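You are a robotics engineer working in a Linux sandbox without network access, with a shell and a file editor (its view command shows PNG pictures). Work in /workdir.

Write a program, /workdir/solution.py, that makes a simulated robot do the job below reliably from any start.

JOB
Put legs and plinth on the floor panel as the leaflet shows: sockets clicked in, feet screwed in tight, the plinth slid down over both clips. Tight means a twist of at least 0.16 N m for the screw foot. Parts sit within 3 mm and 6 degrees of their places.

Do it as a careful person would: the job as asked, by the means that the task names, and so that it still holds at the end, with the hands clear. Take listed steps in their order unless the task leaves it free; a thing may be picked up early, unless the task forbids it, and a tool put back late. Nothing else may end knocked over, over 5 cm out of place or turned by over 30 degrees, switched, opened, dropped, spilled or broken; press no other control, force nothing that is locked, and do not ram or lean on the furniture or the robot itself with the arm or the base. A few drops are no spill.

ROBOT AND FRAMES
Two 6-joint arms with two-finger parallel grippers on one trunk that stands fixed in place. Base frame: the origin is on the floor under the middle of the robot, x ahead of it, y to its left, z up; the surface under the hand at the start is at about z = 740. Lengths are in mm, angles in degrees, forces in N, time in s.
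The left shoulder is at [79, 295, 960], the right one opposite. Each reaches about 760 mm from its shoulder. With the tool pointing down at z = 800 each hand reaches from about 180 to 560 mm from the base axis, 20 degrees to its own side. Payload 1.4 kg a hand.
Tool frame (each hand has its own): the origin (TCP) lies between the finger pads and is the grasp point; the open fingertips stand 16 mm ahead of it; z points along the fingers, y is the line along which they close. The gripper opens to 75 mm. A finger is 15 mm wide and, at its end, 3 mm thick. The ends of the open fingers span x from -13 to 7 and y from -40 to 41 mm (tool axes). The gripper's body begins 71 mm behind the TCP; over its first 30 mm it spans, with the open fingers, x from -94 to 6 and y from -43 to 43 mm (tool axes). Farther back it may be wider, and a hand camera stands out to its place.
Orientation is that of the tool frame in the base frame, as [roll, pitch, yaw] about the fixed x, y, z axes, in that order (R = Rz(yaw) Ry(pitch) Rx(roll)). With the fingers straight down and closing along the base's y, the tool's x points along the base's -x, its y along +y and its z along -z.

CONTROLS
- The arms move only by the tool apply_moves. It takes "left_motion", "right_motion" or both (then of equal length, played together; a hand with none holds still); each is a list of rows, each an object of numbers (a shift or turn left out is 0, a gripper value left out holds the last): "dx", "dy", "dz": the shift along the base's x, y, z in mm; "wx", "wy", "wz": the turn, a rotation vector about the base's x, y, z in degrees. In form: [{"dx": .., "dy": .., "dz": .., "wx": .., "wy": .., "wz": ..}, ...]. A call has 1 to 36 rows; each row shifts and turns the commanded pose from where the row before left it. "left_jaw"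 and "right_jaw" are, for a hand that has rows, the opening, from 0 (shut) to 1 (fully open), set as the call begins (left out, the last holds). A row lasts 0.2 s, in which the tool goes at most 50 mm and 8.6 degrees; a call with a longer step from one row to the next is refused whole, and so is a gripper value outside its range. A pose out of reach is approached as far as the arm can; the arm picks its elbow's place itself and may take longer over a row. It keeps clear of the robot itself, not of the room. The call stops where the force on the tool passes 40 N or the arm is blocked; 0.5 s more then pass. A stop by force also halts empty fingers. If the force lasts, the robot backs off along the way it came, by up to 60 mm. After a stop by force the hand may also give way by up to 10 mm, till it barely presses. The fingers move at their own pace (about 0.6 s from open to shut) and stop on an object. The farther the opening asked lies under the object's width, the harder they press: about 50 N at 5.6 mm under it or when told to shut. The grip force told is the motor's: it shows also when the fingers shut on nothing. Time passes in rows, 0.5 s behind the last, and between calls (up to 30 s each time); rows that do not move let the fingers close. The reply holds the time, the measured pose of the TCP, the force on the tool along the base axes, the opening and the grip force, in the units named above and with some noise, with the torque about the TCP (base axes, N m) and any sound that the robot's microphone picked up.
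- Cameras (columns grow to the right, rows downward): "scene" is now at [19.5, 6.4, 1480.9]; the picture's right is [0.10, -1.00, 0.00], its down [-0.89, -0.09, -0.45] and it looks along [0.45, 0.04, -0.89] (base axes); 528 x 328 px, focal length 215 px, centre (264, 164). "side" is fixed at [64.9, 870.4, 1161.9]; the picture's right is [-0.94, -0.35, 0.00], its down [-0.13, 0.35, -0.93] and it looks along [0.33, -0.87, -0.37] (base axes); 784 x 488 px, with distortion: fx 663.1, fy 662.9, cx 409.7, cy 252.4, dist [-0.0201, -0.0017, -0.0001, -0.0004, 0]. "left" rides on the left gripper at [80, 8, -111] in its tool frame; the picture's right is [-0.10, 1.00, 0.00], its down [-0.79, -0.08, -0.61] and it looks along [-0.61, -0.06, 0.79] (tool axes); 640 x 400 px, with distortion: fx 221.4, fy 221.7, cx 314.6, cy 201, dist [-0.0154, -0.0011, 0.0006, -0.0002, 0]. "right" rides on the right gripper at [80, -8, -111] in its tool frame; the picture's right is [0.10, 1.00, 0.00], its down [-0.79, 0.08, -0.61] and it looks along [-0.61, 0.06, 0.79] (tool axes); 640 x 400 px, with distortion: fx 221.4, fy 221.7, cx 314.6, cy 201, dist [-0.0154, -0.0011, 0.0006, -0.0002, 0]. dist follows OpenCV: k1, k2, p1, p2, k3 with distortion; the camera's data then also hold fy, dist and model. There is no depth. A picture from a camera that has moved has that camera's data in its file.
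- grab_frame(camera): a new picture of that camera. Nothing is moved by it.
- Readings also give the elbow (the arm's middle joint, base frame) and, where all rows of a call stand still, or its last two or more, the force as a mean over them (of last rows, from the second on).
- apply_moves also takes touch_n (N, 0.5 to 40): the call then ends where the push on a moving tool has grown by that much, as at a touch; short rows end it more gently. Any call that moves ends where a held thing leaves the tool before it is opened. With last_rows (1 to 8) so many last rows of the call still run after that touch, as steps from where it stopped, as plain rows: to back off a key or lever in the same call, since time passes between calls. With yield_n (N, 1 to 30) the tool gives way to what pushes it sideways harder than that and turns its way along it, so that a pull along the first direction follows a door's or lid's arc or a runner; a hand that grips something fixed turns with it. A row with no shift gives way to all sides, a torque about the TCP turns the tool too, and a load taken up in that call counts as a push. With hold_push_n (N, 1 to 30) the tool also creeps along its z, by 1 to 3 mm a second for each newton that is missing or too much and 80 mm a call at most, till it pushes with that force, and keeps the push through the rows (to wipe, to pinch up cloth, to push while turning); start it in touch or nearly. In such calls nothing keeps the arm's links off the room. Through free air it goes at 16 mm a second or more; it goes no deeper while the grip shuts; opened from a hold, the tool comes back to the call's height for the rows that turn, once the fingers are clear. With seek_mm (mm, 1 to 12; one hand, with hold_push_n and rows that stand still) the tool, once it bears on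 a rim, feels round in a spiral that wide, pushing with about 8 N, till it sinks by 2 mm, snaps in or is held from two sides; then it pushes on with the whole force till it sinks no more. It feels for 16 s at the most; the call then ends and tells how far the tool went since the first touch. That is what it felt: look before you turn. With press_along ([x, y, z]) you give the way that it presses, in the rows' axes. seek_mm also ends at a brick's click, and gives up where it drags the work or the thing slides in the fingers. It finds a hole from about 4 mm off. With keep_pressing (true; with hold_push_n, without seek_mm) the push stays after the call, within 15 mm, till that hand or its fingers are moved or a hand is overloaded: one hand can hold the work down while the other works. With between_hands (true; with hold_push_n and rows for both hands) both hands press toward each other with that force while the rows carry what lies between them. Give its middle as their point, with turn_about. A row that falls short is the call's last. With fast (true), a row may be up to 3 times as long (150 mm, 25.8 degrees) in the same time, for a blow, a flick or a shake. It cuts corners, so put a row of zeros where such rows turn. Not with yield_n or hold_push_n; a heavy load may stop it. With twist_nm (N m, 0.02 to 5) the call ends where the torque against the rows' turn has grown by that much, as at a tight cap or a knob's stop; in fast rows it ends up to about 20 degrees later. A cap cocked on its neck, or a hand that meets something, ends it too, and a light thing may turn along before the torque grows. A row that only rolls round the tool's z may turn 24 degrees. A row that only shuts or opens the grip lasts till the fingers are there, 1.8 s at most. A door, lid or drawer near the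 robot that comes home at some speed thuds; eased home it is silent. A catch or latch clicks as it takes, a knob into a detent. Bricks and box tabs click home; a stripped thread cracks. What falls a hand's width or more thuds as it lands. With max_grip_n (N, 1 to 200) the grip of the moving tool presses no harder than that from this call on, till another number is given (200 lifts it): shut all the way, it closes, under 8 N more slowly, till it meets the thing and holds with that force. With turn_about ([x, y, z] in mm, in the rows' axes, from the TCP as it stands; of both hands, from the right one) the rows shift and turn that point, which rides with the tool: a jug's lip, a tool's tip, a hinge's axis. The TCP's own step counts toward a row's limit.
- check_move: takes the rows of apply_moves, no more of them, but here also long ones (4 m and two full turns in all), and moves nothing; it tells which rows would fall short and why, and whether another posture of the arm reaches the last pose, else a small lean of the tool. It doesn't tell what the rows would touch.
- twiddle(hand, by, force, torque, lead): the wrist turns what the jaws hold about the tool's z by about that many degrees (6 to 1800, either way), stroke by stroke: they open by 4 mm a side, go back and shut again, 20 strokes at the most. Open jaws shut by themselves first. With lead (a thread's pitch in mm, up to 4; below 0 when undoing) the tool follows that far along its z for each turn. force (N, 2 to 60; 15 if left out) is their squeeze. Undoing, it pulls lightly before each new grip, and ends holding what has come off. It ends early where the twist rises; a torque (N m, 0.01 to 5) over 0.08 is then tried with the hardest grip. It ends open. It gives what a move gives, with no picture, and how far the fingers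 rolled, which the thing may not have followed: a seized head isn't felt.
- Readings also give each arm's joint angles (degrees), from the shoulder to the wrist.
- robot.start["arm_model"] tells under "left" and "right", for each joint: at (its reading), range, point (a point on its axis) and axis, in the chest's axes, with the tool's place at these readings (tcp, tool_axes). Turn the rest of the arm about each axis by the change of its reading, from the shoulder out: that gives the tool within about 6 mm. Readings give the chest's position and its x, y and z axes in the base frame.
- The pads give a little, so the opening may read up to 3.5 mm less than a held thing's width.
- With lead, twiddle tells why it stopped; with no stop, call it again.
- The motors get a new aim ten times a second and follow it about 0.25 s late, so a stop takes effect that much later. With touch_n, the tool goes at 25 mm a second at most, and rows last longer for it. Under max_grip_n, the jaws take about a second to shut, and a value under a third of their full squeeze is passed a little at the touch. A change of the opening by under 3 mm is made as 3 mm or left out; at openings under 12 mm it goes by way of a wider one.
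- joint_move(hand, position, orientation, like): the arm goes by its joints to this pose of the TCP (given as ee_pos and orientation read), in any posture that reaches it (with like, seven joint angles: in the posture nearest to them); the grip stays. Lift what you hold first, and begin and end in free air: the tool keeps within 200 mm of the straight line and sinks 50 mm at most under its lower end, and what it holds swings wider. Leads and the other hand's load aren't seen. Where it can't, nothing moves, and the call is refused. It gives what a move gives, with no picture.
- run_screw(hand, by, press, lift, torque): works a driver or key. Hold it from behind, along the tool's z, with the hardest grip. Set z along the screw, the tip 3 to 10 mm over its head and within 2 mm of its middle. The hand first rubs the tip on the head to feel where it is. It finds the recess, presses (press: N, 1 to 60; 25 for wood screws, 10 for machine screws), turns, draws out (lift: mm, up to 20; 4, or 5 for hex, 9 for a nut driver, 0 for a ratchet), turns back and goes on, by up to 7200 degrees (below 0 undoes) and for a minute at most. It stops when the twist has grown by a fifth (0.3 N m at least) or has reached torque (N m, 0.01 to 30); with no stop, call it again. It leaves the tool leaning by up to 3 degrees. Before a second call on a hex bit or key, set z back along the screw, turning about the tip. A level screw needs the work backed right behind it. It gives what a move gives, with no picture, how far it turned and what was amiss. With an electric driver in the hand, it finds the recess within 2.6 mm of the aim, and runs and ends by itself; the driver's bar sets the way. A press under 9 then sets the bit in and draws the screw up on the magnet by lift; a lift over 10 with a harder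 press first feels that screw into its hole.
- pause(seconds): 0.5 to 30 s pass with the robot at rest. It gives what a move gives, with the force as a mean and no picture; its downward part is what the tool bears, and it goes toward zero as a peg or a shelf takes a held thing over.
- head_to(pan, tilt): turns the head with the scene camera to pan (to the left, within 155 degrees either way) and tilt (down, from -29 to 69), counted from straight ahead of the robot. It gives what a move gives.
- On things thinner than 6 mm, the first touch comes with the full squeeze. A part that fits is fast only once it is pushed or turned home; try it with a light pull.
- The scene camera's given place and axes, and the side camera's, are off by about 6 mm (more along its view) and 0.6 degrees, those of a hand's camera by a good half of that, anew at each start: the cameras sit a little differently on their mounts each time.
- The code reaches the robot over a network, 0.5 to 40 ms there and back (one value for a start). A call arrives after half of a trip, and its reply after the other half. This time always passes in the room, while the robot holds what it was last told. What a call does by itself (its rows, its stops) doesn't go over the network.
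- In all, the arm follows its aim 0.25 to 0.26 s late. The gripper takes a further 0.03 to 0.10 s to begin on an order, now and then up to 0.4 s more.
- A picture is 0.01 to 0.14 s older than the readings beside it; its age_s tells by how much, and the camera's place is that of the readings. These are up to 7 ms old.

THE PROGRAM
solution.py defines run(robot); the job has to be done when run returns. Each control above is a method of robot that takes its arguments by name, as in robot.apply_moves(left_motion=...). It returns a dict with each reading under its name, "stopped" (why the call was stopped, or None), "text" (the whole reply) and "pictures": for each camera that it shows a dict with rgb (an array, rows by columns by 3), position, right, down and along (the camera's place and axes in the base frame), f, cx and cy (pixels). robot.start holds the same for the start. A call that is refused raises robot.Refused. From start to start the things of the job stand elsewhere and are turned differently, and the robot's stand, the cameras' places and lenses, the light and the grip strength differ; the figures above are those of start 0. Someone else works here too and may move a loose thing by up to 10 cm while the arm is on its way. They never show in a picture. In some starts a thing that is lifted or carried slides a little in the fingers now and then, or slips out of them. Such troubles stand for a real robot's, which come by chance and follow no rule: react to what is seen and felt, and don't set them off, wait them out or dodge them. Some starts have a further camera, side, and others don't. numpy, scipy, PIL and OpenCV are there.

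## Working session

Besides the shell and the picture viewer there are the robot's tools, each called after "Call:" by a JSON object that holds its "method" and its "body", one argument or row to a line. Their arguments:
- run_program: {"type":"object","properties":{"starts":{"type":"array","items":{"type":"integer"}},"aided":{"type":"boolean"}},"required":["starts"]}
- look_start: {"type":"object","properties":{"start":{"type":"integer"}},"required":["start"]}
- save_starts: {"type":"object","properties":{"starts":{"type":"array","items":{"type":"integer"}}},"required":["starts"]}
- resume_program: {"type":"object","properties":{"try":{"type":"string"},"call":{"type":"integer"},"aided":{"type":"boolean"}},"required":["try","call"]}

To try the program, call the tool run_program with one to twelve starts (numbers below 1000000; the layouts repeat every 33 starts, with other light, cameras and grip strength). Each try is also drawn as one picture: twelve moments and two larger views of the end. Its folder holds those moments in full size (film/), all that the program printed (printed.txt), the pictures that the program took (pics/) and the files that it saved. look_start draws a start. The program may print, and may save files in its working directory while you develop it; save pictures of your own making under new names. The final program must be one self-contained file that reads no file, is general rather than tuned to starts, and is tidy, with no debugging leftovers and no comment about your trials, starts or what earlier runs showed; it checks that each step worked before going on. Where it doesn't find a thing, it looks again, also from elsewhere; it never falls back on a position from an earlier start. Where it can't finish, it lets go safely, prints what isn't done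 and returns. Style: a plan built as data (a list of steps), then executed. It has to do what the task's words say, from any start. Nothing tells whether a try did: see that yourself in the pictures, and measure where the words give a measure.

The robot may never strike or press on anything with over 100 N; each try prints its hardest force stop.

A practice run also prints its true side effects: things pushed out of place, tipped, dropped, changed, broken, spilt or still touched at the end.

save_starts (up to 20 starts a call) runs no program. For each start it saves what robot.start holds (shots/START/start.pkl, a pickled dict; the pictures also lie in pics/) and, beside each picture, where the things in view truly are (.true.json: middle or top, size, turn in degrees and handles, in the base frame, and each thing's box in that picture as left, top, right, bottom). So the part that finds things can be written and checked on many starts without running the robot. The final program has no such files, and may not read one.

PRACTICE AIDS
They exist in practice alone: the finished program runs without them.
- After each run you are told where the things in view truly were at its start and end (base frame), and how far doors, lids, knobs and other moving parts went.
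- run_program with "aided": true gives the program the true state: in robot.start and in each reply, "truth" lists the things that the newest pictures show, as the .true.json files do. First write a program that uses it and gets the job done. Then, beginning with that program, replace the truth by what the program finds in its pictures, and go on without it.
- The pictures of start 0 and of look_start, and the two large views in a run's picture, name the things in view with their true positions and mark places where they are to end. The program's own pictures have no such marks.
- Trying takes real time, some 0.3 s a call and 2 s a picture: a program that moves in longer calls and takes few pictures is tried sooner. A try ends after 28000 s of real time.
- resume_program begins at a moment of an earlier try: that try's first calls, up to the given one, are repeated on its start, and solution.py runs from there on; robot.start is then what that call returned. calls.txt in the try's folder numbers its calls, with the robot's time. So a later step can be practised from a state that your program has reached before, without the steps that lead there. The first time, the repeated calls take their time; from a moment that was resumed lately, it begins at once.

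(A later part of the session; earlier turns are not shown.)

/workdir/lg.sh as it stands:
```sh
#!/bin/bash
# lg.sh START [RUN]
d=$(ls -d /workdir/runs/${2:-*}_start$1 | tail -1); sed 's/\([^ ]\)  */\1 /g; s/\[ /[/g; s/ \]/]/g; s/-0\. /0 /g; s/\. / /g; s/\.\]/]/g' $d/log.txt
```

```bash
cd /workdir; cat src/70_holding.py src/73_fetching.py src/80_plan.py
```

```text
# ---------------------------------------------------------------- holding a part

NO_FORCE = np.zeros(3)


class Hold:
    """A part in a hand. inside is its pose in the tool's frame; caught, it is in its place and can't be carried off."""

    def __init__(self, bench, part, move):
        self.bench, self.arm, self.part, self.width = bench, move.arm, part, move.width
        self.source, inside = part.place, inverse(self.arm.tool) @ part.place
        self.inside = shifted(inside, (0, -(inside @ move.grasp)[1, 3], 0))
        self.trim, self.caught = np.zeros(6), False

    @property
    def place(self):
        return self.arm.tool @ self.inside

    @property
    def firm(self):
        return -5.5 < self.arm.opening - self.width < 4

    def height_over(self, seat):
        return self.place[2, 3] - seat[2, 3]

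    def joints_at(self, places):
        return self.arm.build.joints(places @ inverse(self.inside))

    def aim_for(self, place, force=NO_FORCE):
        """The aim that brings the part to a place, bears its weight and has it push with a force."""
        kind, joints = self.part.kind, self.joints_at(place)
        return joints + self.trim + self.arm.build.strain(joints, carry(place, kind.middle), force + UP * kind.weight)

    def play(self, path, **options):
        self.arm.play(path, **options)
        if not self.firm:
            raise Setback(f"the {self.part.kind.name} has slipped from the fingers")

    def carry_to(self, place):
        self.trim = np.zeros(6)
        load = carry(self.inside, self.part.kind.shape.points[::5])
        self.play(route(self.arm, self.aim_for(place), self.bench.obstacles(self.part), self.width, load))

    def glide(self, place, force=NO_FORCE, mm=8):
        """Move the part straight to a place."""
        count = rows_needed(self.place, place, mm, 4)
        path = self.joints_at(np.r_[[self.place], between(self.place, place, count)])
        leads = np.linspace(self.arm.aim - path[0], self.aim_for(place, force) - path[-1], count + 1)
        self.play(eased(self.arm.aim, (path + leads)[1:]))

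    def settle(self, place):
        self.arm.settle(place @ inverse(self.inside), tries=2)
        self.trim = self.trim + self.arm.aim - self.aim_for(place)

    def stir(self, place, force, swings):
        """Push the part toward a place while it swings to and fro by each of the steps in turn."""
        steps = np.concatenate([np.outer(np.sin(np.arange(1, 9) * np.pi / 4), swing) for swing in swings])
        shares = np.minimum(np.arange(1, len(steps) + 1) / 3, 1)
        middles = self.arm.aim + np.outer(shares, self.aim_for(place, force) - self.arm.aim)
        self.play(middles + self.joints_at(nudged(place, steps)) - self.joints_at(place))

    def look(self, spread=1.0, watcher=None):
        """Find how the part lies in the fingers, by the hand's own camera or the other's. Gives the picture."""
        kind, view = self.part.kind, (watcher or self.arm).look()
        if watcher:
            self.play([self.arm.aim])
            view.covers.append((hand_shape(round(self.width)), self.arm.tool))
        tool, place = self.arm.tool, self.place
        lever = place[:3, 3] - carry(tool, (0, 0, 8))
        slack = np.array((3, 3, 3, 1, 2, 1) if kind is PLINTHS else (3, 1.5, 3, 2, 7, 6))
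        others = self.bench.things(self.part)

        def fitted(guess, width, tries):
            return locate_part(kind, guess, [view], doubt(width * slack, tool, lever), others, tries)

        fit = fitted(place, spread, int(15 + 20 * spread))
        if kind is PLINTHS and not watcher and spread <= 1:  # seen end on, from very near: only a clear fit counts
            self.inside = inverse(tool) @ fit.place if fit.support > 0.6 and fit.seen > 30 else self.inside
            return view
        rivals = [fitted(raised(fit.place, -slide), 0.7, 3) for slide in (6, 12, 18, 24)]
        if spread >= 1:
            rivals += [fitted(guess, 0.7, 3) for guess in turned_alikes(kind, fit.place, [view], others)]
        if fit.support < 0.45:
            rivals += [fitted(place, 3, 75), *(fitted(raised(place, -slide), 1, 15) for slide in (10, 20))]
        fit = likeliest(kind, [fit, *(rival for rival in rivals if rival.support > 0.42)], [view], others, 0.05)
        if fit.support < 0.3:
            raise Setback(f"the {kind.name} can't be made out in the fingers")
        self.inside = inverse(tool) @ fit.place
        return view

    def sight(self, slot, seat, spread=1.0, watcher=None):
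        """Measure the part and the panel in one picture. Gives the seat as it is seen there."""
        view = self.look(spread, watcher)
        self.part.place = self.place
        return slot.nearest(self.bench.measure_panel(view), seat)

    def let_go(self, lift=PICK_LIFT):
        arm = self.arm
        arm.relax()
        self.part.place = self.place
        arm.set_fingers(opening_for(self.width))
        self.bench.hold = None
        if self.part.kind is PLINTHS:  # it topples at a touch
            arm.line(arm.aimed @ pose((0, 0, -15)), 5)
        withdraw(arm, lift)


def withdraw(arm, lift=PICK_LIFT):
    """Take open fingers up and away from what is between them."""
    tool = arm.aimed
    path = arm.build.joints(np.r_[between(tool, raised(tool, lift), math.ceil(lift / 12)), [hover_of(tool, lift)]])
    reachable = list(itertools.takewhile(lambda joints: joint_room(joints) > 0, path))
    arm.play(eased(arm.aim, reachable or [arm.aim]))


def come_over(bench, part, move, replan):
    """Bring a hand over a part and look at it, till the grasp that suits what is seen is at hand."""
    for _ in range(4):
        arm, tool = move.arm, part.place @ move.grasp
        bench.park(bench.other(arm))
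        bench.go(arm, arm.build.joints(hover_of(tool, PICK_LIFT)), opening_for(move.width))
        if not bench.confirm(part, [arm.look()]):
            raise Setback(f"the {part.kind.name} isn't where it was")
        seen = part.place @ move.grasp
        cost = crowding(arm, seen[None], np.array([move.width]), PICK_LIFT, bench.obstacles(part))[0]
        if np.abs(step_to(tool, seen)).max() < 6 and np.isfinite(cost):
            return move
        move = replan()
        if move is None:
            break
    raise Setback(f"no sure grasp on the {part.kind.name} was found")


def come_down(bench, arm, tool):
    """Lower open fingers to a tool pose from over it."""
    arm.line(raised(tool, PICK_LIFT))
    arm.line(raised(tool, 2), 10)
    arm.settle(tool)
    miss = arm.tool[:3, 3] - tool[:3, 3]
    if np.hypot(*miss[:2]) > 4 or miss[2] > 4:
        tips = carry(arm.tool, np.concatenate(both_fingers(np.array([[1, 1.5, 16]]), arm.opening)))
        bench.bumps += [(BUMP, pose(tip)) for tip in tips if tip[2] < TRAY_CLUTTER_Z + 5]
        withdraw(arm)
        raise Setback("something is in the fingers' way")


def take(bench, part, move):
    """Come down on a part from over it, and grip it."""
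    arm = move.arm
    come_down(bench, arm, part.place @ move.grasp)
    tool = arm.tool
    arm.set_fingers(0, max_grip_n=200)
    hold = Hold(bench, part, move)
    if not hold.firm or arm.distance_to(tool) > 7:
        arm.set_fingers(opening_for(move.width))
        withdraw(arm)
        raise Setback(f"the {part.kind.name} wasn't gripped as meant")
    bench.hold = hold
    return hold


def lift_off(hold, spread=1.0):
    heights = [PICK_LIFT, PICK_LIFT + TABLE_Z - lowest(hold.part.kind, hold.place),
               *(slot.kind.entry + 15 for slot in hold.bench.entered_by(hold.part))]
    hold.glide(raised(hold.place, max(heights)), mm=10)
    hold.look(spread)
    hold.part.place = hold.place


def set_down(hold, place):
    """Stand the part at a place, let go, and see how it has come to rest."""
    hold.carry_to(raised(place, PICK_LIFT))
    with contextlib.suppress(Setback):
        hold.look(0.5)
    hold.glide(raised(place, 8))
    hold.settle(raised(place, 8))
    hold.glide(raised(place, -1), -UP * 2, mm=4)
    if hold.height_over(place) > 4:
        hold.glide(raised(place, -1), -UP * 6, mm=4)
    hold.let_go()
    if not hold.bench.confirm(hold.part, [hold.arm.look()], spread=2):
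        raise Setback(f"the {hold.part.kind.name} didn't stay where it was set down")
# ---------------------------------------------------------------- fetching a part


def plan_way(bench, part, ends):
    """A part's first move on its way to one of the ends. It is scooped up if plain grasps are very awkward."""
    moves = [bench.plan_move(part, ends)]
    if moves[0] is None or moves[0].cost > 5 * REGRASP_COST:
        moves.append(plan_scoop(bench, part, part.place))
    if not any(moves):
        bench.bumps.clear()
    return min(filter(None, moves), key=lambda move: move.cost, default=None)


def fetch(bench, part, move, ends, slot=None):
    """Take a part, changing the grasp on the way as needed. Gives the hold and the end that it suits."""
    for _ in range(4):
        if move is None:
            break
        move = come_over(bench, part, move, lambda: plan_way(bench, part, ends))
        hold = (scoop_up if move.scoop else take)(bench, part, move)
        if move.last and slot and slot.has_entered(bench.panel, part.place):
            return hold, move.goal
        lift_off(hold, 2 if move.scoop else 1)
        move = bench.plan_move(part, ends) or move
        if move.scoop:
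            break
        if move.last:
            return hold, move.goal
        set_down(hold, move.goal)
        move = plan_way(bench, part, ends)
    raise Setback(f"no way was found to bring the {part.kind.name} to its place")


def put_aside(bench, part, ends=None):
    """Move a loose part to where it is out of the way."""
    ends = ends or bench.resting_sites(part)
    set_down(*fetch(bench, part, plan_way(bench, part, ends), ends))


def sites_under(bench, part):
    """Where a lying plinth can stand on the patch of table that it covers."""
    ridge = carry(part.place, (0, BOARD / 2, 50 - np.clip(250 * part.place[2, 2], -25, 25)))
    middle = pose((*ridge[:2], TABLE_Z), (0, 0, heading(part.place[:, 0])))
    return [Site(middle @ yawed(yaw) @ pose((0, -BOARD / 2, 0))) for yaw in (0, 180)]
# ---------------------------------------------------------------- the plan

MOST_SETBACKS, MOST_SETBACKS_A_STEP = 24, 7


@dataclass
class Step:
    name: str
    done: Callable[[], bool]
    do: Callable[[], None]
    setbacks: int = 0


def free_hands(bench):
    """Let go of what is held: where it is if it is caught there or has gone, else where it can stand."""
    hold = bench.hold
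    if hold is None:
        return
    hold.arm.relax()
    if hold.caught or not hold.firm:
        return hold.let_go()
    withdraw(hold.arm, 20)
    hold.part.place = hold.place
    bench.park(bench.other(hold.arm))
    move = bench.plan_move(hold.part, bench.resting_sites(hold.part), regrasp=False)
    set_down(hold, move.goal if move else hold.source)


def take_stock(bench):
    free_hands(bench)
    bench.survey()


def steps_for(bench, slot):
    def out_of_reach():
        lying = [part for part in bench.loose if part.kind is PLINTHS and part.place[2, 1] > 0.9]
        return [part for part in lying if lowest(PLINTHS, part.place) < TRAY_Z and not plan_scoop(bench, part, part.place)]

    steps = [
        Step(f"make room for {slot.name}", lambda: slot.part or not bench.in_the_way(slot),
             lambda: put_aside(bench, bench.in_the_way(slot)[0])),
        Step(f"put in {slot.name}", lambda: slot.part,
             lambda: (hang_plinth if slot.kind is PLINTHS else put_in)(bench, slot)),
    ]
    if slot.kind is PLINTHS:
        steps.insert(0, Step("push the plinth round", lambda: not out_of_reach(), lambda: shove(bench, out_of_reach()[0])))
    if slot.kind is FEET:
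        steps.append(Step(f"screw {slot.name} tight", lambda: slot.fast, lambda: tighten(bench, slot)))
    return steps


def preparing_steps(bench):
    """A plinth that lies rails up can only be had by its rails. It is stood up while the empty panel gives room."""
    def plinths(test):
        begun = any(slot.part for slot in bench.slots)
        return [part for part in bench.loose if part.kind is PLINTHS and test(part) and not begun]

    def rails_up():
        return plinths(lambda part: part.place[2, 1] < -0.8)

    def on_panel():
        return plinths(lambda part: bench.over_panel(part, 20))

    table = [site for part in rails_up() for site in sites_under(bench, part)]
    return [
        Step("stand the plinth up", lambda: not rails_up(), lambda: put_aside(bench, rails_up()[0])),
        Step("take the plinth off the panel", lambda: not on_panel(), lambda: put_aside(bench, on_panel()[0], table)),
    ] if table else []


def assembly_steps(bench):
    """The leaflet's steps: sockets (the nearest first), tubes, clips, plinth, feet."""
    first, *sockets = sorted(bench.slots[:SOCKETS.count], key=lambda slot: slot.poses(bench.panel)[0][0, 3])
    return [
        *preparing_steps(bench),
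        *steps_for(bench, first),
        Step("draw the panel within reach", lambda: bench.panel[0, 3] < PANEL_WITHIN or all(s.part for s in sockets),
             lambda: draw_panel_near(bench, first)),
        *(step for slot in sockets + bench.slots[SOCKETS.count:] for step in steps_for(bench, slot)),
        Step("look the work over", lambda: bench.inspected, bench.inspect),
    ]


def execute(bench, plan):
    """Do the first step that isn't done, again and again. Tells whether all have got done."""
    for _ in range(3 * len(plan) + 3 * MOST_SETBACKS):
        step = next((step for step in plan if not step.done()), None)
        if step is None:
            return True
        if step.setbacks >= MOST_SETBACKS_A_STEP or bench.setbacks >= MOST_SETBACKS:
            break
        try:
            step.do()
        except Exception as trouble:
            print(f"{step.name}: {trouble}")
            step.setbacks, bench.setbacks = step.setbacks + 1, bench.setbacks + 1
            bench.surveyed = isinstance(trouble, Flaw)
    return False


def stand_clear(bench):
    for action in (free_hands, free_hands, lambda _: bench.hold and bench.hold.let_go(),
                   *(functools.partial(Bench.park, arm=arm, wary=True) for arm in bench.arms * 2)):
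            action(bench)


def run(robot):
    bench = Bench(robot)
    plan = [Step("find the panel and the parts", lambda: bench.surveyed, lambda: take_stock(bench))]
    if execute(bench, plan):
        plan += assembly_steps(bench)
        execute(bench, plan)
    stand_clear(bench)
    undone = [slot.name for slot in bench.slots if not slot.done]
    print(f"Not done: {', '.join(undone)}." if undone else "All parts are in place.")
```

```bash
cd /workdir; cat src/00_head.py src/20_parts.py src/40_arm.py harness.py
```

```text
import contextlib
import functools
import itertools
import math
from collections.abc import Callable
from dataclasses import dataclass

import cv2
import numpy as np
from scipy import ndimage
from scipy.optimize import least_squares
from scipy.spatial import ConvexHull
from scipy.spatial.transform import Rotation
# ---------------------------------------------------------------- the parts
# Each part's frame has its z axis up as the part is to end, and its origin on the face that seats.

TABLE_Z, TRAY_Z, PANEL_Z = 740.0, 749.5, 758.0
LEG_PLACES = ((-105, 80), (105, 80), (-105, -100), (105, -100))  # the first two: plinth side (+y)
PEG_OFFSETS = (-25, 25)
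PEG_LENGTH, PLATE, BOSS_TOP = 10, 4, 25.3
HEX_LENGTH, TUBE_LENGTH = 18.5, 90
CLIP_HEIGHT, TAB_END = 14, 37
FOOT_HEIGHT, DISC = 42, 12
BOARD = 16

HOLES = np.array([(x, y + offset, 0) for x, y in LEG_PLACES for offset in PEG_OFFSETS], float)
PANEL = Shape([box((-149, 149), (-150, 150), (-18, 0))], [(ring(5, 0, 16) + hole, UP) for hole in HOLES], 5)
SOCKET = Shape(
    [box((-26.5, 26.5), (-34.5, 34.5), (0.1, PLATE - 0.1)), prism(20.8, PLATE - 0.1, BOSS_TOP),
     *(prism(4.5, -PEG_LENGTH, 0, 24) + (0, y, 0) for y in PEG_OFFSETS)],
    [(ring(16.7, BOSS_TOP, 6, 30), UP)])
TUBE = Shape([prism(15, 0, HEX_LENGTH, 6, 30), prism(16.5, HEX_LENGTH, TUBE_LENGTH)], [(ring(12.3, TUBE_LENGTH), UP)])
CLIP_RING = Shape([prism(21, 0, CLIP_HEIGHT)])
CLIP_TAB = Shape([box((-3.5, 3.5), (21, TAB_END - 3), (3, 11)),
                  box((-10, 10), (TAB_END - 3, TAB_END), (0, CLIP_HEIGHT))])
CLIP = Shape([*CLIP_RING.solids, *CLIP_TAB.solids], [(ring(16.8, CLIP_HEIGHT), UP), (ring(16.8, 0), -UP)])
FOOT = Shape([prism(27, FOOT_HEIGHT - DISC, FOOT_HEIGHT), np.r_[ring(9, 0), prism(11.7, 2.7, FOOT_HEIGHT - DISC)]])
PLINTH = Shape(
    [box((-149, 149), (0, BOARD), (0, 100)),
     *(box((x + side * 4.7, x + side * 14.7), (-9, 0), (21, 51)) for x in (-105, 105) for side in (-1, 1))], spacing=5)


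@dataclass(eq=False)
class Kind:
    """A sort of part."""

    name: str
    shape: Shape
    count: int
    colour: str
    period: float  # it is the same again after this turn about its z axis
    rests: tuple  # (share, least, greatest) tilt of its z axis as it may lie about
    stands: tuple  # turns from upright in which it can be set down
    seat: float  # height of its origin over the panel when it has been put in
    entry: float  # height over the seat at which it first meets what takes it
    weight: float = 0.3

    @property
    def middle(self):
        return (self.shape.corners.min(0) + self.shape.corners.max(0)) / 2

    @property
    def round(self):
        return self.period <= 60

    def in_line(self, step):
        """Whether a part that is this step away from its seat can be inside of what takes it."""
        play, tilt = (4.5, 5.5) if self in (SOCKETS, PLINTHS) else (12, 8)
        return np.hypot(*step[:2]) < play and np.hypot(*step[3:5]) < tilt


UPRIGHT = (0, 0, 0)
SOCKETS = Kind("socket", SOCKET, 4, "dark", 180, ((4, 0, 4), (5, 8, 48), (1, 60, 110), (1, 176, 180)),
               ((0, 24, 0), (0, -24, 0)), 0, PEG_LENGTH)
TUBES = Kind("tube", TUBE, 4, "grey", 60, ((2, 0, 3), (4, 88, 92), (2, 10, 170), (1, 177, 180)),
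             (UPRIGHT, (90, 0, 0), (0, 90, 0)), 6, 20)
CLIPS = Kind("clip", CLIP, 2, "orange", 360, ((1, 0, 3), (2, 3, 28)), (UPRIGHT,), 26, 70)
FEET = Kind("foot", FOOT, 4, "dark", 20, ((2, 0, 3), (2, 55, 70), (1, 177, 180)),
            (UPRIGHT, (62, 0, 0), (0, 62, 0)), 80, 16)
PLINTHS = Kind("plinth", PLINTH, 1, "blue", 360, ((3, 0, 2), (3, 88, 92), (1, 5, 85)), (UPRIGHT,), 0, 27, weight=3.0)
KINDS = (SOCKETS, TUBES, CLIPS, FEET, PLINTHS)
THREAD_LENGTH, THREAD_TURN = 12, 1440


@dataclass(eq=False)
class Part:
    kind: Kind
    place: np.ndarray


@dataclass(eq=False)
class Slot:
    """A part's place on the panel. fast: the part in it has been clicked or screwed home; turned: by how far."""

    name: str
    kind: Kind
    spot: tuple
    part: Part = None
    fast: bool = False
    turned: float = 0
    tried: bool = False
    doubts: int = 0

    @property
    def done(self):
        return self.part is not None and (self.fast or self.kind is not FEET)

    def poses(self, panel):
        """The ways that a part can sit in it."""
        sunk = THREAD_LENGTH * self.turned / THREAD_TURN
        return [panel @ pose((*self.spot, self.kind.seat - sunk), (0, 0, yaw)) for yaw in range(0, 360, self.kind.period)]

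    def nearest(self, panel, place):
        return min(self.poses(panel), key=lambda seat: abs(step_to(seat, place)[5]))

    def has_entered(self, panel, place):
        """Whether a part at that place has found its way in, though it may not be home."""
        step = step_to(self.nearest(panel, place), place)
        return step[2] < self.kind.entry - 2.5 and self.kind.in_line(step)

    def holds(self, seat, place, leeway=1.0):
        """Whether a part at that place is home."""
        limits = np.array([3, 3, 3, 4, 4, 180 if self.kind.round else 3 if self.kind is CLIPS else 4])
        step = step_to(seat, place)
        step[2] = max(step[2], step[2] / 2)
        return bool((np.abs(step) < leeway * limits).all())


@functools.cache
def panel_with(slots):
    """The panel and the parts in these slots as one shape."""
    things = [(PANEL, pose()), *((slot.kind.shape, slot.poses(pose())[0]) for slot in slots)]
    return Shape([carry(place, solid) for shape, place in things for solid in shape.solids],
                 [(carry(place, loop), normal) for shape, place in things for loop, normal in shape.rims], 4)
# ---------------------------------------------------------------- moving an arm

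FULL_OPENING = 75.0
MOST_SAG = 14  # a tool that is farther off its goal is held back by something
ROW_KEYS = ("dx", "dy", "dz", "wx", "wy", "wz")


class Setback(Exception):
    """Something didn't go as planned; another look and another go may mend it."""


class Flaw(Setback):
    """A part is seen to sit wrongly; all else is as it was."""


class Stopped(Setback):
    """The robot ended a move early."""


def rows_needed(a, b, mm, degrees):
    step = step_to(a, b)
    return max(1, math.ceil(np.linalg.norm(step[:3]) / mm), math.ceil(np.linalg.norm(step[3:]) / degrees))


def between(a, b, count):
    """Poses on the straight way from a (left out) to b."""
    return nudged(a, np.outer(np.arange(1, count + 1) / count, step_to(a, b)))


def eased(start, path):
    """The path with a gentle start and end, and a moment at rest."""
    path = np.r_[[start], path]
    count = len(path) - 1
    times = [0.3, *np.arange(0.9, count - 0.9), count - 0.55, count - 0.15, count, count]
    return np.array([np.interp(times, range(count + 1), column) for column in path.T]).T


class Arm:
    """One arm. joints is where it has got to, aim where it was last told to go."""

    def __init__(self, robot, name, side):
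        self.robot, self.name, self.side, self.sounds = robot, name, side, []
        self.note(robot.start)
        stated_camera = View(robot.start["pictures"][name]).stated
        self.build = Build(side, inverse(read_pose(side, self.joints)) @ stated_camera)
        self.aim, self.astray = self.joints, False  # astray: since a stop, the aim is only roughly known
        self.white = None  # the panel's colour in its camera

    def note(self, reply):
        def value(key):
            return np.array(reply[f"{self.name}_{key}"], float)

        axes = Rotation.from_euler("xyz", value("orientation"), True).as_matrix()
        self.joints = read_joints(self.side, pose(value("ee_pos"), axes))
        self.opening, self.force, self.torque = float(value("opening")), value("force"), value("torque")
        self.sounds += [reply["heard"]] if reply.get("heard") else []
        self.reply = reply

    @property
    def tool(self):
        return self.build.tool(self.joints)

    @property
    def aimed(self):
        return self.build.tool(self.aim)

    def distance_to(self, tool):
        return np.linalg.norm(tool[:3, 3] - self.tool[:3, 3])

    def play(self, path, opening=None, **options):
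        """Send the aim through a list of joint readings, one to a row."""
        if joint_room(np.array(path)).min() < -12:
            raise Setback(f"the {self.name} arm can't reach that far")
        if opening is not None:
            options[f"{self.name}_jaw"] = float(np.clip(opening / FULL_OPENING, 0, 1))
        for first in range(0, len(path), 36):
            piece = within_limits(np.array(path[first:first + 36]))
            poses = read_pose(self.side, np.r_[[self.aim], piece])
            rows = []
            for a, b in zip(poses, poses[1:]):
                count = rows_needed(a, b, *np.multiply((48, 8.3), 3 if options.get("fast") else 1))
                rows += [dict(zip(ROW_KEYS, (step_to(a, b) / count).round(4).tolist()))] * count
            for start in range(0, len(rows), 36):
                self.note(self.robot.apply_moves(**{f"{self.name}_motion": rows[start:start + 36]}, **options))
                if self.reply["stopped"] or "out of reach" in self.reply["text"]:
                    lead = self.build.strain(self.joints, self.tool[:3, 3], -self.force, -self.torque)
                    self.aim, self.astray = self.joints + lead * (np.linalg.norm(self.force) > 5), True
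                    raise Stopped(f"the {self.name} arm was stopped: {self.reply['stopped'] or 'out of reach'}")
            self.aim = piece[-1]

    def renew_aim(self):
        """In free air, give the robot the aim as a pose, not as a step."""
        tool = read_pose(self.side, self.aim)
        angles = Rotation.from_matrix(tool[:3, :3]).as_euler("xyz", True)
        with contextlib.suppress(self.robot.Refused):
            self.note(self.robot.joint_move(hand=self.name, position=tool[:3, 3].tolist(), orientation=angles.tolist(),
                                            like=np.insert(self.aim, 2, 0).tolist()))
            self.astray = bool(self.reply["stopped"])

    def straight(self, goal, mm=25, degrees=6):
        """The path on which the aim goes straight to a tool pose."""
        return self.build.joints(between(self.aimed, goal, rows_needed(self.aimed, goal, mm, degrees)))

    def line(self, goal, mm=25, degrees=6, **options):
        self.play(eased(self.aim, self.straight(goal, mm, degrees)), **options)

    def settle(self, goal, tolerance=1.0, tries=3):
        """In free air, take out what sag and friction have left between the tool and its goal."""
        for _ in range(tries):
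            if not tolerance < np.linalg.norm(step_to(self.tool, goal) * (1, 1, 0.5, 1, 1, 1)) < MOST_SAG:
                break
            self.play([self.aim + self.build.joints(goal) - self.joints])

    def relax(self):
        """Take all push off the tool."""
        self.play(np.linspace(self.aim, self.joints, 2 + int(np.abs(self.aim - self.joints).max() / 2.5))[1:])
        self.play([self.joints])

    def set_fingers(self, opening, **options):
        self.play([self.aim], opening, **options)

    def look(self):
        view = View(self.robot.grab_frame(camera=self.name)["pictures"][self.name])
        view.joints = read_joints(self.side, view.stated @ inverse(self.build.stated_mount))
        view.arm, view.opening = self, self.opening
        self.joints = view.joints
        return self.place_camera(view)

    def place_camera(self, view):
        view.camera = self.build.camera(view.joints)
        view.tool = self.build.tool(view.joints)
        view.covers = [(hand_shape(round(view.opening)), view.tool)]
        return view
import os, pickle, threading, time, traceback, sys, io
np.set_printoptions(precision=1, suppress=True, linewidth=200)
def watchdog(sec):
    t = threading.Timer(sec, lambda: os._exit(3)); t.daemon = True; t.start()
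LOGF = []
def log(*a):
    if not LOGF: LOGF.append(open('log.txt', 'w'))
    print(*a, file=LOGF[0], flush=True)
class Spy:
    """counts calls; keeps truth"""
    def __init__(s, r): s.r = r; s.start = r.start; s.Refused = r.Refused; s.n = 0; s.pic = 0; s.t = 0; s.truth = list(r.start.get('truth') or []); s.calls = open('trace.txt', 'w')
    def __getattr__(s, k):
        f = getattr(s.r, k)
        def g(**a):
            try: d = f(**a)
            except s.Refused as e: s.n += 1; log('REFUSED', k, e); raise
            s.n += 1; s.t = d.get('time', s.t)
            if d.get('truth'): s.truth = d['truth']
            h = 'left' if 'left_motion' in a else 'right'
            if k == 'apply_moves':
                print(s.n, s.t, h[0], len(a[h + '_motion']), {x: round(y, 2) for x, y in a.items() if 'motion' not in x} or '', d[h + '_ee_pos'], 'F', d[h + '_force'], 'T', d[h + '_torque'], 'o', d[h + '_opening'], d.get('heard') or '', d['stopped'] or '', file=s.calls, flush=True)
            if d.get('stopped') or d.get('heard'): log(f'   !! #{s.n}', d.get('stopped'), d.get('heard'))
            if 'out of reach' in d.get('text', ''): log(f'   !! #{s.n}', [l for l in d['text'].split('\n') if 'reach' in l][0][:300])
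            return d
        return g
G = globals(); SPY = []; DEPTH = [0]; VIEWS = []
NAMED = ['SOCKETS', 'TUBES', 'CLIPS', 'FEET', 'PLINTHS', 'BUMP']
CLASSES = ['Bench', 'Arm', 'Build', 'Part', 'Slot', 'Hold']
class P(pickle.Pickler):
    def persistent_id(s, o):
        if isinstance(o, Spy): return 'robot'
        if isinstance(o, (Kind, Shape)): return [n for n in NAMED if G[n] is o][0]
        if isinstance(o, type) and o.__name__ in CLASSES: return o.__name__
class U(pickle.Unpickler):
    def persistent_load(s, n): return SPY[0] if n == 'robot' else G[n]
def checkpoint(bench):
    for a in bench.arms: a.reply = {k: v for k, v in a.reply.items() if k != 'pictures'}
    P(open(f'cp{SPY[0].n}.pkl', 'wb')).dump(bench)
def brief(x):
    if isinstance(x, np.ndarray) and x.shape == (4, 4): return f'<{x[:3, 3].round(1)} y{heading(x[:, 0]):.0f} t{tilt_of(x):.0f}>'
    if isinstance(x, Part): return f'{x.kind.name}{brief(x.place)}'
    if isinstance(x, (Slot, Arm)): return x.name
    if isinstance(x, Move):
        if x.scoop: return f'Scoop({x.cost:.1f} {x.arm.name} swing {x.scoop.swing} edge {x.scoop.edge.round()} {turn_of(x.scoop.grasp @ DOWN).round()})'
        return f'Move({x.cost:.1f} {x.arm.name} w{x.width:.0f} at goal {turn_of(x.goal @ x.grasp @ DOWN).round()} {brief(x.goal)} {"last" if x.last else "rest"})'
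    if isinstance(x, Fit): return f'Fit({x.support:.2f} n{x.seen:.0f})'
    if isinstance(x, Stroke): return f'Stroke({x.arm.name} {x.pitch} {x.first} {x.last})'
    if isinstance(x, (tuple, list)): return ' '.join(map(brief, x[:3])) if len(x) < 4 else ''
    if isinstance(x, (bool, np.bool_)) or x is None: return str(x)
    if isinstance(x, (float, int)): return f'{x:.1f}'
    return ''
def truth_near(kind, place):
    c = [t for t in SPY[0].truth if t['name'].endswith(kind.name)]
    if not c: return ''
    m = carry(place, kind.middle); t = min(c, key=lambda t: np.linalg.norm(np.array(t['centre']) - m))
    return f'TRUE d{(m - t["centre"]).round()} y{t["yaw"]:.0f} t{t["tilt"]}'
def trace(owner, name, post=None, pre=False):
    f = owner[name] if isinstance(owner, dict) else getattr(owner, name)
    def g(*a, **k):
        ind = ' ' * DEPTH[0]; t = time.time()
        if pre: log(f'{ind}{name}(', *filter(None, map(brief, a)), f') #{SPY[0].n}'); DEPTH[0] += 1
        try: r = f(*a, **k)
        finally: DEPTH[0] -= pre
        if post: log(f'{ind}{name} #{SPY[0].n}', post(r, *a), *([f'({time.time() - t:.0f}s)'] if time.time() - t > 6 else []))
        return r
    if isinstance(owner, dict): owner[name] = g
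    else: setattr(owner, name, g)
FITS = []
_locate = locate
def locate(shape, guess, *a, **k):
    f = _locate(shape, guess, *a, **k); FITS.append((shape, f, step_to(guess, f.place))); return f
def fits():
    s = ' '.join(f'{"" if sh in [k.shape for k in KINDS] else "P"}{f.support:.2f}/{f.seen:.0f}{d.round().astype(int)}'.replace('  ', ' ').replace('[ ', '[') for sh, f, d in FITS[-4:]); FITS.clear(); return s
_look = Arm.look
def look(arm):
    v = _look(arm); VIEWS.append((arm.name, SPY[0].n, v.joints, v.opening)); return v
Arm.look = look
def state(h, seat): return f'e{step_to(seat, h.place).round(1)} F{h.arm.force}'
for n in ('put_in', 'hang_plinth', 'tighten', 'draw_panel_near', 'put_aside', 'free_hands', 'set_down', 'scoop_up', 'shove'): trace(G, n, pre=True)
trace(G, 'choose_part', lambda r, *a: brief(r[:2]))
trace(G, 'choose_stroke', lambda r, *a: brief(r))
trace(G, 'take', lambda h, b, p, m: f'o{h.arm.opening} e{step_to(p.place @ m.grasp, h.arm.tool).round(1)} tool {turn_of(h.arm.tool @ DOWN).round()}')
trace(G, 'plan_scoop', lambda r, *a: brief(r))
trace(G, 'lift_off', lambda r, h, *a: fits() + ' ' + truth_near(h.part.kind, h.place))
trace(G, 'work_down', lambda r, h, seat, *a: f'{r} ' + state(h, seat))
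trace(G, 'click_in', lambda r, h, slot, seat: f'{r}')
trace(Hold, 'stir', lambda r, h, place, f, sw: f'{np.linalg.norm(sw[0]):.0f} ' + state(h, place))
trace(Hold, 'sight', lambda seat, h, *a: fits() + ' ' + state(h, seat))
trace(Stroke, 'spin', lambda r, s, foot, sink: f'o{s.arm.opening} F{s.arm.force} T{s.arm.torque[2]:.2f}')
trace(Stroke, 'pull', lambda r, s, foot: f'{r} yaw {s.yaw:.0f} F{s.arm.force} T{s.arm.torque[2]:.2f}')
trace(Bench, 'confirm', lambda r, b, p, *a: f'{r} {brief(p)} {fits()} ' + truth_near(p.kind, p.place))
trace(Bench, 'sits', lambda r, b, s, v, panel, l: f'{r} {s.name} {fits()} ' + truth_near(s.kind, s.nearest(panel, s.part.place)))
trace(Bench, 'plan_move', lambda r, b, p, *a: brief(r))
trace(Bench, 'calibrate', lambda r, b: brief(b.panel))
trace(Bench, 'survey', lambda r, b: f'panel {brief(b.panel)} missing {[(k.name, n) for k, n in b.missing().items()]}' + ''.join('\n      ' + brief(p) for p in b.loose))
_Step = Step
def Step(name, done, do):
    def do2():
        log(f'== {name} #{SPY[0].n} t={SPY[0].t} real={time.time() - T0:.0f}'); checkpoint(BENCH[0])
        if any(name.startswith(s) for s in STOP_AT) or time.time() - T0 > LIMIT or BENCH[0].setbacks >= MAXSET: raise KeyboardInterrupt
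        try: do()
        except Setback as e: log('SETBACK', e); raise
        except Exception: log('CRASH', traceback.format_exc()); raise
    return _Step(name, done, do2)
_Bench = Bench; BENCH = []; T0 = time.time(); RESUME = None; STOP_AT = (); LIMIT = 4200; MAXSET = 8
_run = run
def run(robot):
    watchdog(9000); SPY.append(Spy(robot)); spy = SPY[0]
    def make(_):
        if RESUME:
            G['Bench'] = _Bench; BENCH.append(U(open(f'/workdir/runs/{RESUME[0]}/cp{RESUME[1]}.pkl', 'rb')).load()); spy.n = RESUME[1]
        else: G['Bench'] = _Bench; BENCH.append(_Bench(spy))
        return BENCH[0]
    G['Bench'] = make
    try: _run(spy)
    except KeyboardInterrupt: pass
    except Exception: log(traceback.format_exc()); print('CRASH', traceback.format_exc()[-300:])
    log(f'END #{spy.n} t={spy.t} real={time.time() - T0:.0f}')
    pickle.dump(dict(views=VIEWS, errors=[a.build.errors for a in BENCH[0].arms], mounts=[a.build.stated_mount for a in BENCH[0].arms], white=[a.white for a in BENCH[0].arms]), open('views.pkl', 'wb'))
```

```bash
cd /workdir; cat stat.py; cat lq.sh; for s in 53 3 4 12 14 16 18; do echo "#### $s"; awk '/^== put in tube/{p=1} /^== put in clip/{p=0} p' runs/050_start$s/log.txt | grep -E "^==|stir|work_down|SETBACK" | sed 's/  */ /g' | cut -c1-90 | awk '/^==/{printf "\n%s: ", $4$5; next} /stir/{gsub(/e\[ ?/,""); gsub(/\]/,""); printf "(%s z%s y%s)", $3, $6, $9; next} {printf " %s", $1}'; echo; done 2>&1 | cut -c1-900
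```

```text
import glob,re,sys,collections
R=collections.defaultdict(list)
for p in sys.argv[1:]:
  for d in sorted(glob.glob(f'/workdir/runs/{p}_start*')):
    kind=None
    for l in open(d+'/log.txt'):
        m=re.match(r'== (.*?) #(\d+)',l)
        if m:
            kind=m.group(1).split()[2] if m.group(1).startswith('put in') else None
            if kind: R[kind].append([0,d.split('start')[1],m.group(2)]); on=True
        elif kind and on:
            if l.strip().startswith('stir'): R[kind][-1][0]+=1
            if l.strip().startswith(('work_down','click_in')): on=False
for k,v in R.items():
    print(k,sorted(collections.Counter(x[0] for x in v).items()),[tuple(x) for x in v if x[0]>6])
#!/bin/bash
# lq.sh START RUN FROMCALL TOCALL : compact log without survey confirms
./lg.sh $1 $2 | python3 -c "
import sys,re
a,b=int(sys.argv[1]),int(sys.argv[2]); n=0; sv=False
for l in sys.stdin:
    m=re.search(r'#(\d+)',l)
    if m: n=int(m.group(1))
    if l.startswith('=='): sv='find the panel' in l
    if a<=n<=b and not re.match(r' [a-z]+<',l) and not (sv and l.startswith('confirm') and 'True' in l[:20]) and not (l.startswith('sits') and 'True' in l[:18]):
        l=re.sub(r'( P?\d\.\d\d/\d+\[[^\]]*\])+',lambda m:' '+' '.join(x.split('[')[0] for x in m.group(0).replace('] ',']|').strip().split('|')[:4]),l.rstrip())
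        print(l[:190])
" $3 $4
#### 53

tube1: (6 z-0.3 y-0.3)(7 z0.5 y-0.4)(7 z-0.2 y-0.2)(8 z-10.4 y-0.4) work_down
tube2:  work_down
tube3: (6 z0. y-0.2)(7 z0. y-0.1)(7 z0.1 y-0.3)(8 z-0.2 y-0.2)(7 z-1.2 y-0.1)(7 z-3.5 y2.4)(7 z-1.8 y-5.2) work_down
tube4: (6 z-8.5 y0.7) work_down
#### 3

tube1: (6 z-9.4 y0.) work_down
tube2: (5 z1.9 y-0.4) work_down
tube3: (6 z-0.1 y0.1)(7 z-0.3 y-0.)(7 z0. y0.1)(8 z0.2 y0.1)(7 z0. y-0.1)(7 z-0.1 y0.1)(7 z0.1 y-0.3)(7 z-0.1 y-0.2)(7 z-0.2 y0.)(9 z-0. y0.1)(9 z0. y0.)(9 z-0. y0.1)(6 z-0. y-0.2)(7 z-0.1 y-0.4)(7 z0.1 y-0.1)(8 z0. y-0.6)(7 z0.1 y-0.5)(7 z-0.1 y-0.4)(7 z-0.1 y-0.2)(7 z-1.4 y-0.4)(7 z0.2 y-0.4)(9 z-0.7 y-0.5)(9 z-3.4 y-1.2)(9 z-0.6 y-4.8)(6 z-0.1 y0.3)(7 z0.1 y0.4)(7 z-0.2 y0.1)(8 z0.1 y0.2)(7 z0.1 y0.1)(7 z-0.1 y-0.)(7 z0.1 y0.1)(7 z-1.2 y-0.1)(7 z-0.2 y0.2)(9 z-0.4 y0.1)(9 z-3.6 y0.)(9 z-0. y-3.6) SETBACK
paneland: 
tube3: (6 z-6.2 y-0.1) work_down
tube4: (6 z-8.2 y0.4) work_down
#### 4

tube1:  work_down
tube2: (6 z-6. y-0.8)(5 z3.5 y-0.2)(5 z2.1 y0.1) work_down
tube3: (6 z-6.3 y-0.2)(7 z-2.2 y-4.4)(5 z-1.2 y-0.8) work_down
tube4:  SETBACK
paneland: 
tube4:  SETBACK
paneland: 
tube4:  SETBACK
paneland: 
tube4: (6 z-12.1 y-0.) work_down
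#### 12

tube1: (6 z0. y0.4)(7 z-0.2 y0.3)(7 z0.2 y0.3)(8 z-0.2 y0.3)(7 z0.3 y0.3)(7 z-0.2 y0.2)(7 z-0.3 y0.2)(7 z-0.1 y0.4)(7 z0. y0.3)(9 z0.2 y0.4)(9 z0.1 y0.2)(9 z0.1 y0.4)(6 z0.3 y0.1)(7 z-0.5 y0.1)(7 z0.1 y-0.2)(8 z-0.2 y-0.)(7 z0.2 y-0.1)(7 z-0. y-0.1)(7 z-0.1 y-0.1)(7 z-0.1 y-0.)(7 z-0.9 y-0.1)(9 z-1.3 y-0.1)(9 z-3.8 y-1.5)(5 z-1.7 y-0.4) work_down
tube2: (6 z-0.3 y-0.1)(7 z0.2 y0.)(7 z-0.2 y-0.1)(8 z-0.1 y-0.)(7 z-0.2 y-0.2)(7 z-2.1 y-0.4)(7 z0.6 y-0.3)(7 z-3.4 y2.6)(7 z-0.3 y2.8)(9 z-6.8 y-4.5)(5 z-0. y-1.1) work_down
tube3: (6 z-7.3 y-0.) work_down
tube4: (6 z-10.9 y0.2) work_down SETBACK
tube4: (5 z2.5 y0.9) work_down
#### 14

tube1: (6 z-1.8 y-0.1)(7 z1.1 y0.)(7 z-4.6 y1.3)(8 z-4.4 y-1.4)(5 z-0.7 y-0.4) work_down
tube2: (5 z3.7 y-0.1)(8 z2.7 y0.1) work_down
tube3: (5 z0.5 y-0.2) work_down
tube4: (6 z-0.5 y0.5)(7 z-0.8 y0.3)(7 z0.7 y0.3)(8 z-0.3 y0.)(7 z-1.1 y0.7)(7 z1. y0.4)(7 z-0.5 y0.1)(7 z0.5 y0.8)(7 z0.4 y6.4)(9 z-0.2 y-0.)(9 z-0.5 y-0.2)(9 z-0.5 y0.2)(6 z-8.9 y0.3)(5 z1.4 y-0.2) work_down
#### 16

tube1: (6 z-9.4 y-0.2) work_down
tube2:  work_down
tube3: (6 z-0. y-0.)(7 z-2.8 y0.3)(7 z-3.3 y6.2)(8 z-5.5 y0.3) work_down
tube4: (6 z-9.5 y0.2) work_down
#### 18

tube1: (6 z-0.1 y0.1)(7 z-0.1 y-0.)(7 z0.2 y0.1)(8 z-12.6 y0.) work_down
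tube2:  work_down
tube3: (6 z-0.4 y-0.1)(7 z0.3 y-0.1)(7 z0.1 y-0.3)(8 z-6.4 y-0.)(7 z-1.1 y-7.8) SETBACK
paneland: 
tube3: (6 z-0.1 y-0.2)(7 z-0.4 y-0.3)(7 z0.1 y-0.2)(8 z0.1 y-0.1)(7 z-1.6 y-0.2)(7 z-4.6 y5.8)(6 z0. y0.3)(7 z-1.9 y0.2)(7 z-2.4 y3.7)(8 z-5.8 y0.2) work_down
tube4: (6 z-6.3 y-0.1)(5 z2.3 y0.2) work_down SETBACK
tube4:  work_down
```

```bash
cd /workdir; ./lq.sh 3 050 304 400 | sed 's/  */ /g' | cut -c1-150 | head -75
```

```text
 sits #304 True tube 2 0.41/127 0.52/140 0.73/105 0.74/107 TRUE d[7 3 -1] y87 t0
== put in tube 3 #304 t=560.6 real=703
put_in( tube 3 ) #304
 plan_move #304 Move(3.6 left w33 at goal [-6 -19 -33] <[323 166.8 764] y146 t0> last)
 plan_move #304 Move(7.9 left w33 at goal [-5 -30 -18] <[323 166.8 764] y86 t0> last)
 choose_part #304 tube<[532.9 281.3 748.6] y-166 t2> Move(3.6 left w33 at goal [-6 -19 -33] <[323 166.8 764] y146 t0> last)
 confirm #306 True tube<[531.4 282.8 748.9] y-164 t2> 0.36/139 0.52/149 0.58/140 0.60/136 TRUE d[4 3 -0] y-104 t2
 take #310 o32.0 e[-0.9 -0.1 -2.4 0 0 0.3] tool [4 -19 16]
 lift_off #312 0.29/139 0.25/138 0.50/134 0.50/133 TRUE d[6 3 -1] y-105 t3
 plan_move #312 Move(1.2 left w33 at goal [-6 -20 -33] <[323 166.8 764] y146 t0> last)
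 sight #314 0.32/120 0.58/135 0.57/129 P0.68/669 e[1.1 0.2 33.4 0.2 -0.2 1] F[1.4 -0.1 0]
 sight #316 0.39/121 0.38/117 0.32/118 P0.69/673 e[0.5 -1.3 27.5 -0.1 -0.3 0.1] F[-0.4 0.6 -0.1]
 stir #320 6 e[-3.6 1.7 -0.1 0.5 0.5 0.1] F[1 -0.4 4] (7s)
 stir #321 7 e[-2.2 1.4 -0.3 0.6 0.4 -0] F[-0.4 -0.8 3.3] (7s)
 stir #322 7 e[-5.3 0.4 0 0.2 1.2 0.1] F[0.5 -0.3 4.4] (7s)
 stir #323 8 e[-3.6 0.1 0.2 -0.2 0.8 0.1] F[0.4 -0.5 4.9] (7s)
 stir #324 7 e[-1.6 0.2 0 -0.2 0.6 -0.1] F[0.3 0.1 3.7] (8s)
 stir #325 7 e[-7.1 -0.8 -0.1 -0.4 1.4 0.1] F[-1.4 0.7 6.2] (10s)
 stir #326 7 e[-8.9 1.4 0.1 -0.1 1.6 -0.3] F[-2.1 1.2 6.6] (10s)
 stir #327 7 e[-3.9 -1 -0.1 -0.2 0.2 -0.2] F[-1.8 0.8 3.6] (10s)
 stir #328 7 e[-2.9 -0.2 -0.2 0 0.3 0] F[-2.2 0.8 3.2] (9s)
 stir #329 9 e[-3.6 2.9 0 0.5 0.5 0.1] F[-2.4 0.3 4.5] (9s)
 stir #330 9 e[-3.7 1 0 0.2 0.6 0] F[-0.1 -0.6 2.4] (9s)
 stir #331 9 e[-2.4 1.5 0 0.4 0.4 0.1] F[0.6 0.4 4.9] (9s)
 sight #332 0.37/114 0.35/98 0.34/98 P0.73/644 e[-2.7 0.8 17.3 0.6 0.3 20.1] F[0.6 0.4 4.9]
 sight #336 0.38/125 0.55/135 0.58/134 P0.73/679 e[-3.4 0.9 38.2 0.4 0 19.8] F[-1.2 0.3 -0.4]
 sight #338 0.39/120 0.38/115 0.35/119 P0.69/672 e[0.6 -0.8 27.4 0.1 0.1 0.4] F[0.2 0.1 -0.4]
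 stir #341 6 e[-4.7 2.5 0 0.8 0.9 -0.2] F[0.2 -0.4 5.7] (8s)
 stir #342 7 e[-2.8 1.9 -0.1 0.6 0.8 -0.4] F[-0.3 -0.7 5] (9s)
 stir #343 7 e[-5.9 3 0.1 0.8 1 -0.1] F[-0.5 -0.9 4.1] (9s)
 stir #344 8 e[-4.3 1.6 0 0.2 0.9 -0.6] F[1.2 -0.2 5] (8s)
 stir #345 7 e[-1.1 0.5 0.1 0 0.3 -0.5] F[1.2 -0.1 4.6] (7s)
 stir #346 7 e[-2.9 0.4 -0.1 -0.1 0.7 -0.4] F[0.8 0.3 1.9] (8s)
 stir #347 7 e[-3.8 1.9 -0.1 0 0.6 -0.2] F[-1.2 0.5 3.9] (10s)
 stir #348 7 e[-0.2 -2.6 -1.4 -0.7 -0.1 -0.4] F[-0.5 0.1 2.2] (10s)
 stir #349 7 e[0 -1.5 0.2 -0.4 -0.1 -0.4] F[-1.5 -0.9 1.7] (10s)
 stir #350 9 e[0.6 -1.3 -0.7 -0.3 -0.3 -0.5] F[-0.4 -0.8 2.7] (9s)
 stir #351 9 e[1.3 -1.1 -3.4 0.1 -0.3 -1.2] F[-0.2 -1.1 -0.4] (9s)
 stir #352 9 e[-3.5 -0.5 -0.6 0.8 0.5 -4.8] F[0 -0.4 4.3] (7s)
 sight #353 0.39/92 0.38/93 0.36/98 P0.73/604 e[2.6 -0.9 12 0.3 -0.3 14] F[0 -0.4 4.3]
 sight #357 0.30/120 0.59/129 0.57/136 P0.74/632 e[1.4 -0.8 34.8 0.3 -0.1 4.8] F[-1 -1 -0.8]
 sight #359 0.39/120 0.39/118 0.34/117 P0.71/663 e[-1.4 -0.3 27.6 0.3 0.3 -1.2] F[-0.4 -0.4 -0.3]
 stir #363 6 e[-3.2 2.9 -0.1 0.7 0.7 0.3] F[0 -0.5 5.8]
 stir #364 7 e[-1.2 1.8 0.1 0.4 0.5 0.4] F[-0.3 -0.6 4.7]
 stir #365 7 e[-5.2 1.6 -0.2 0.1 1.1 0.1] F[1.4 -0.5 4.6] (6s)
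 stir #366 8 e[-3.7 1 0.1 -0.2 1 0.2] F[0.9 0.6 6.9] (7s)
 stir #367 7 e[-1.5 0 0.1 -0.4 0.6 0.1] F[1 -0.2 2.9] (7s)
 stir #368 7 e[-7.8 -0.9 -0.1 -0.9 1.6 -0] F[-1.1 0.6 4.7] (8s)
 stir #369 7 e[-2.7 0.2 0.1 -0.3 0.5 0.1] F[-0.7 0.1 4.4] (8s)
 stir #370 7 e[0.6 -1.7 -1.2 -0.8 -0.2 -0.1] F[0.8 0.2 1.7] (8s)
 stir #371 7 e[0.4 -1.6 -0.2 -0.4 0 0.2] F[-0.9 -0.8 2.7] (9s)
 stir #372 9 e[1.2 -1.2 -0.4 -0.2 -0.4 0.1] F[-0.9 -0.5 2.1] (10s)
 stir #373 9 e[1.7 -0.6 -3.6 -0.2 -0.1 0] F[0.4 -1 -1.3] (9s)
 stir #374 9 e[1.9 -2.9 0 0.4 -0.3 -3.6] F[3 -1.7 2.6] (8s)
SETBACK the floor panel isn't where it was
== find the panel and the parts #375 t=748.5 real=1073
free_hands( ) #375
 plan_move #378 Move(1.2 left w33 at goal [-4 -19 -23] <[406.1 143.9 758] y148 t0> last)
 set_down( <[406.1 143.9 758] y148 t0> ) #378
 confirm #389 True tube<[403.6 145 758.1] y147 t1> 0.43/139 0.54/147 0.71/139 0.71/139 TRUE d[6 0 0] y-153 t0
```

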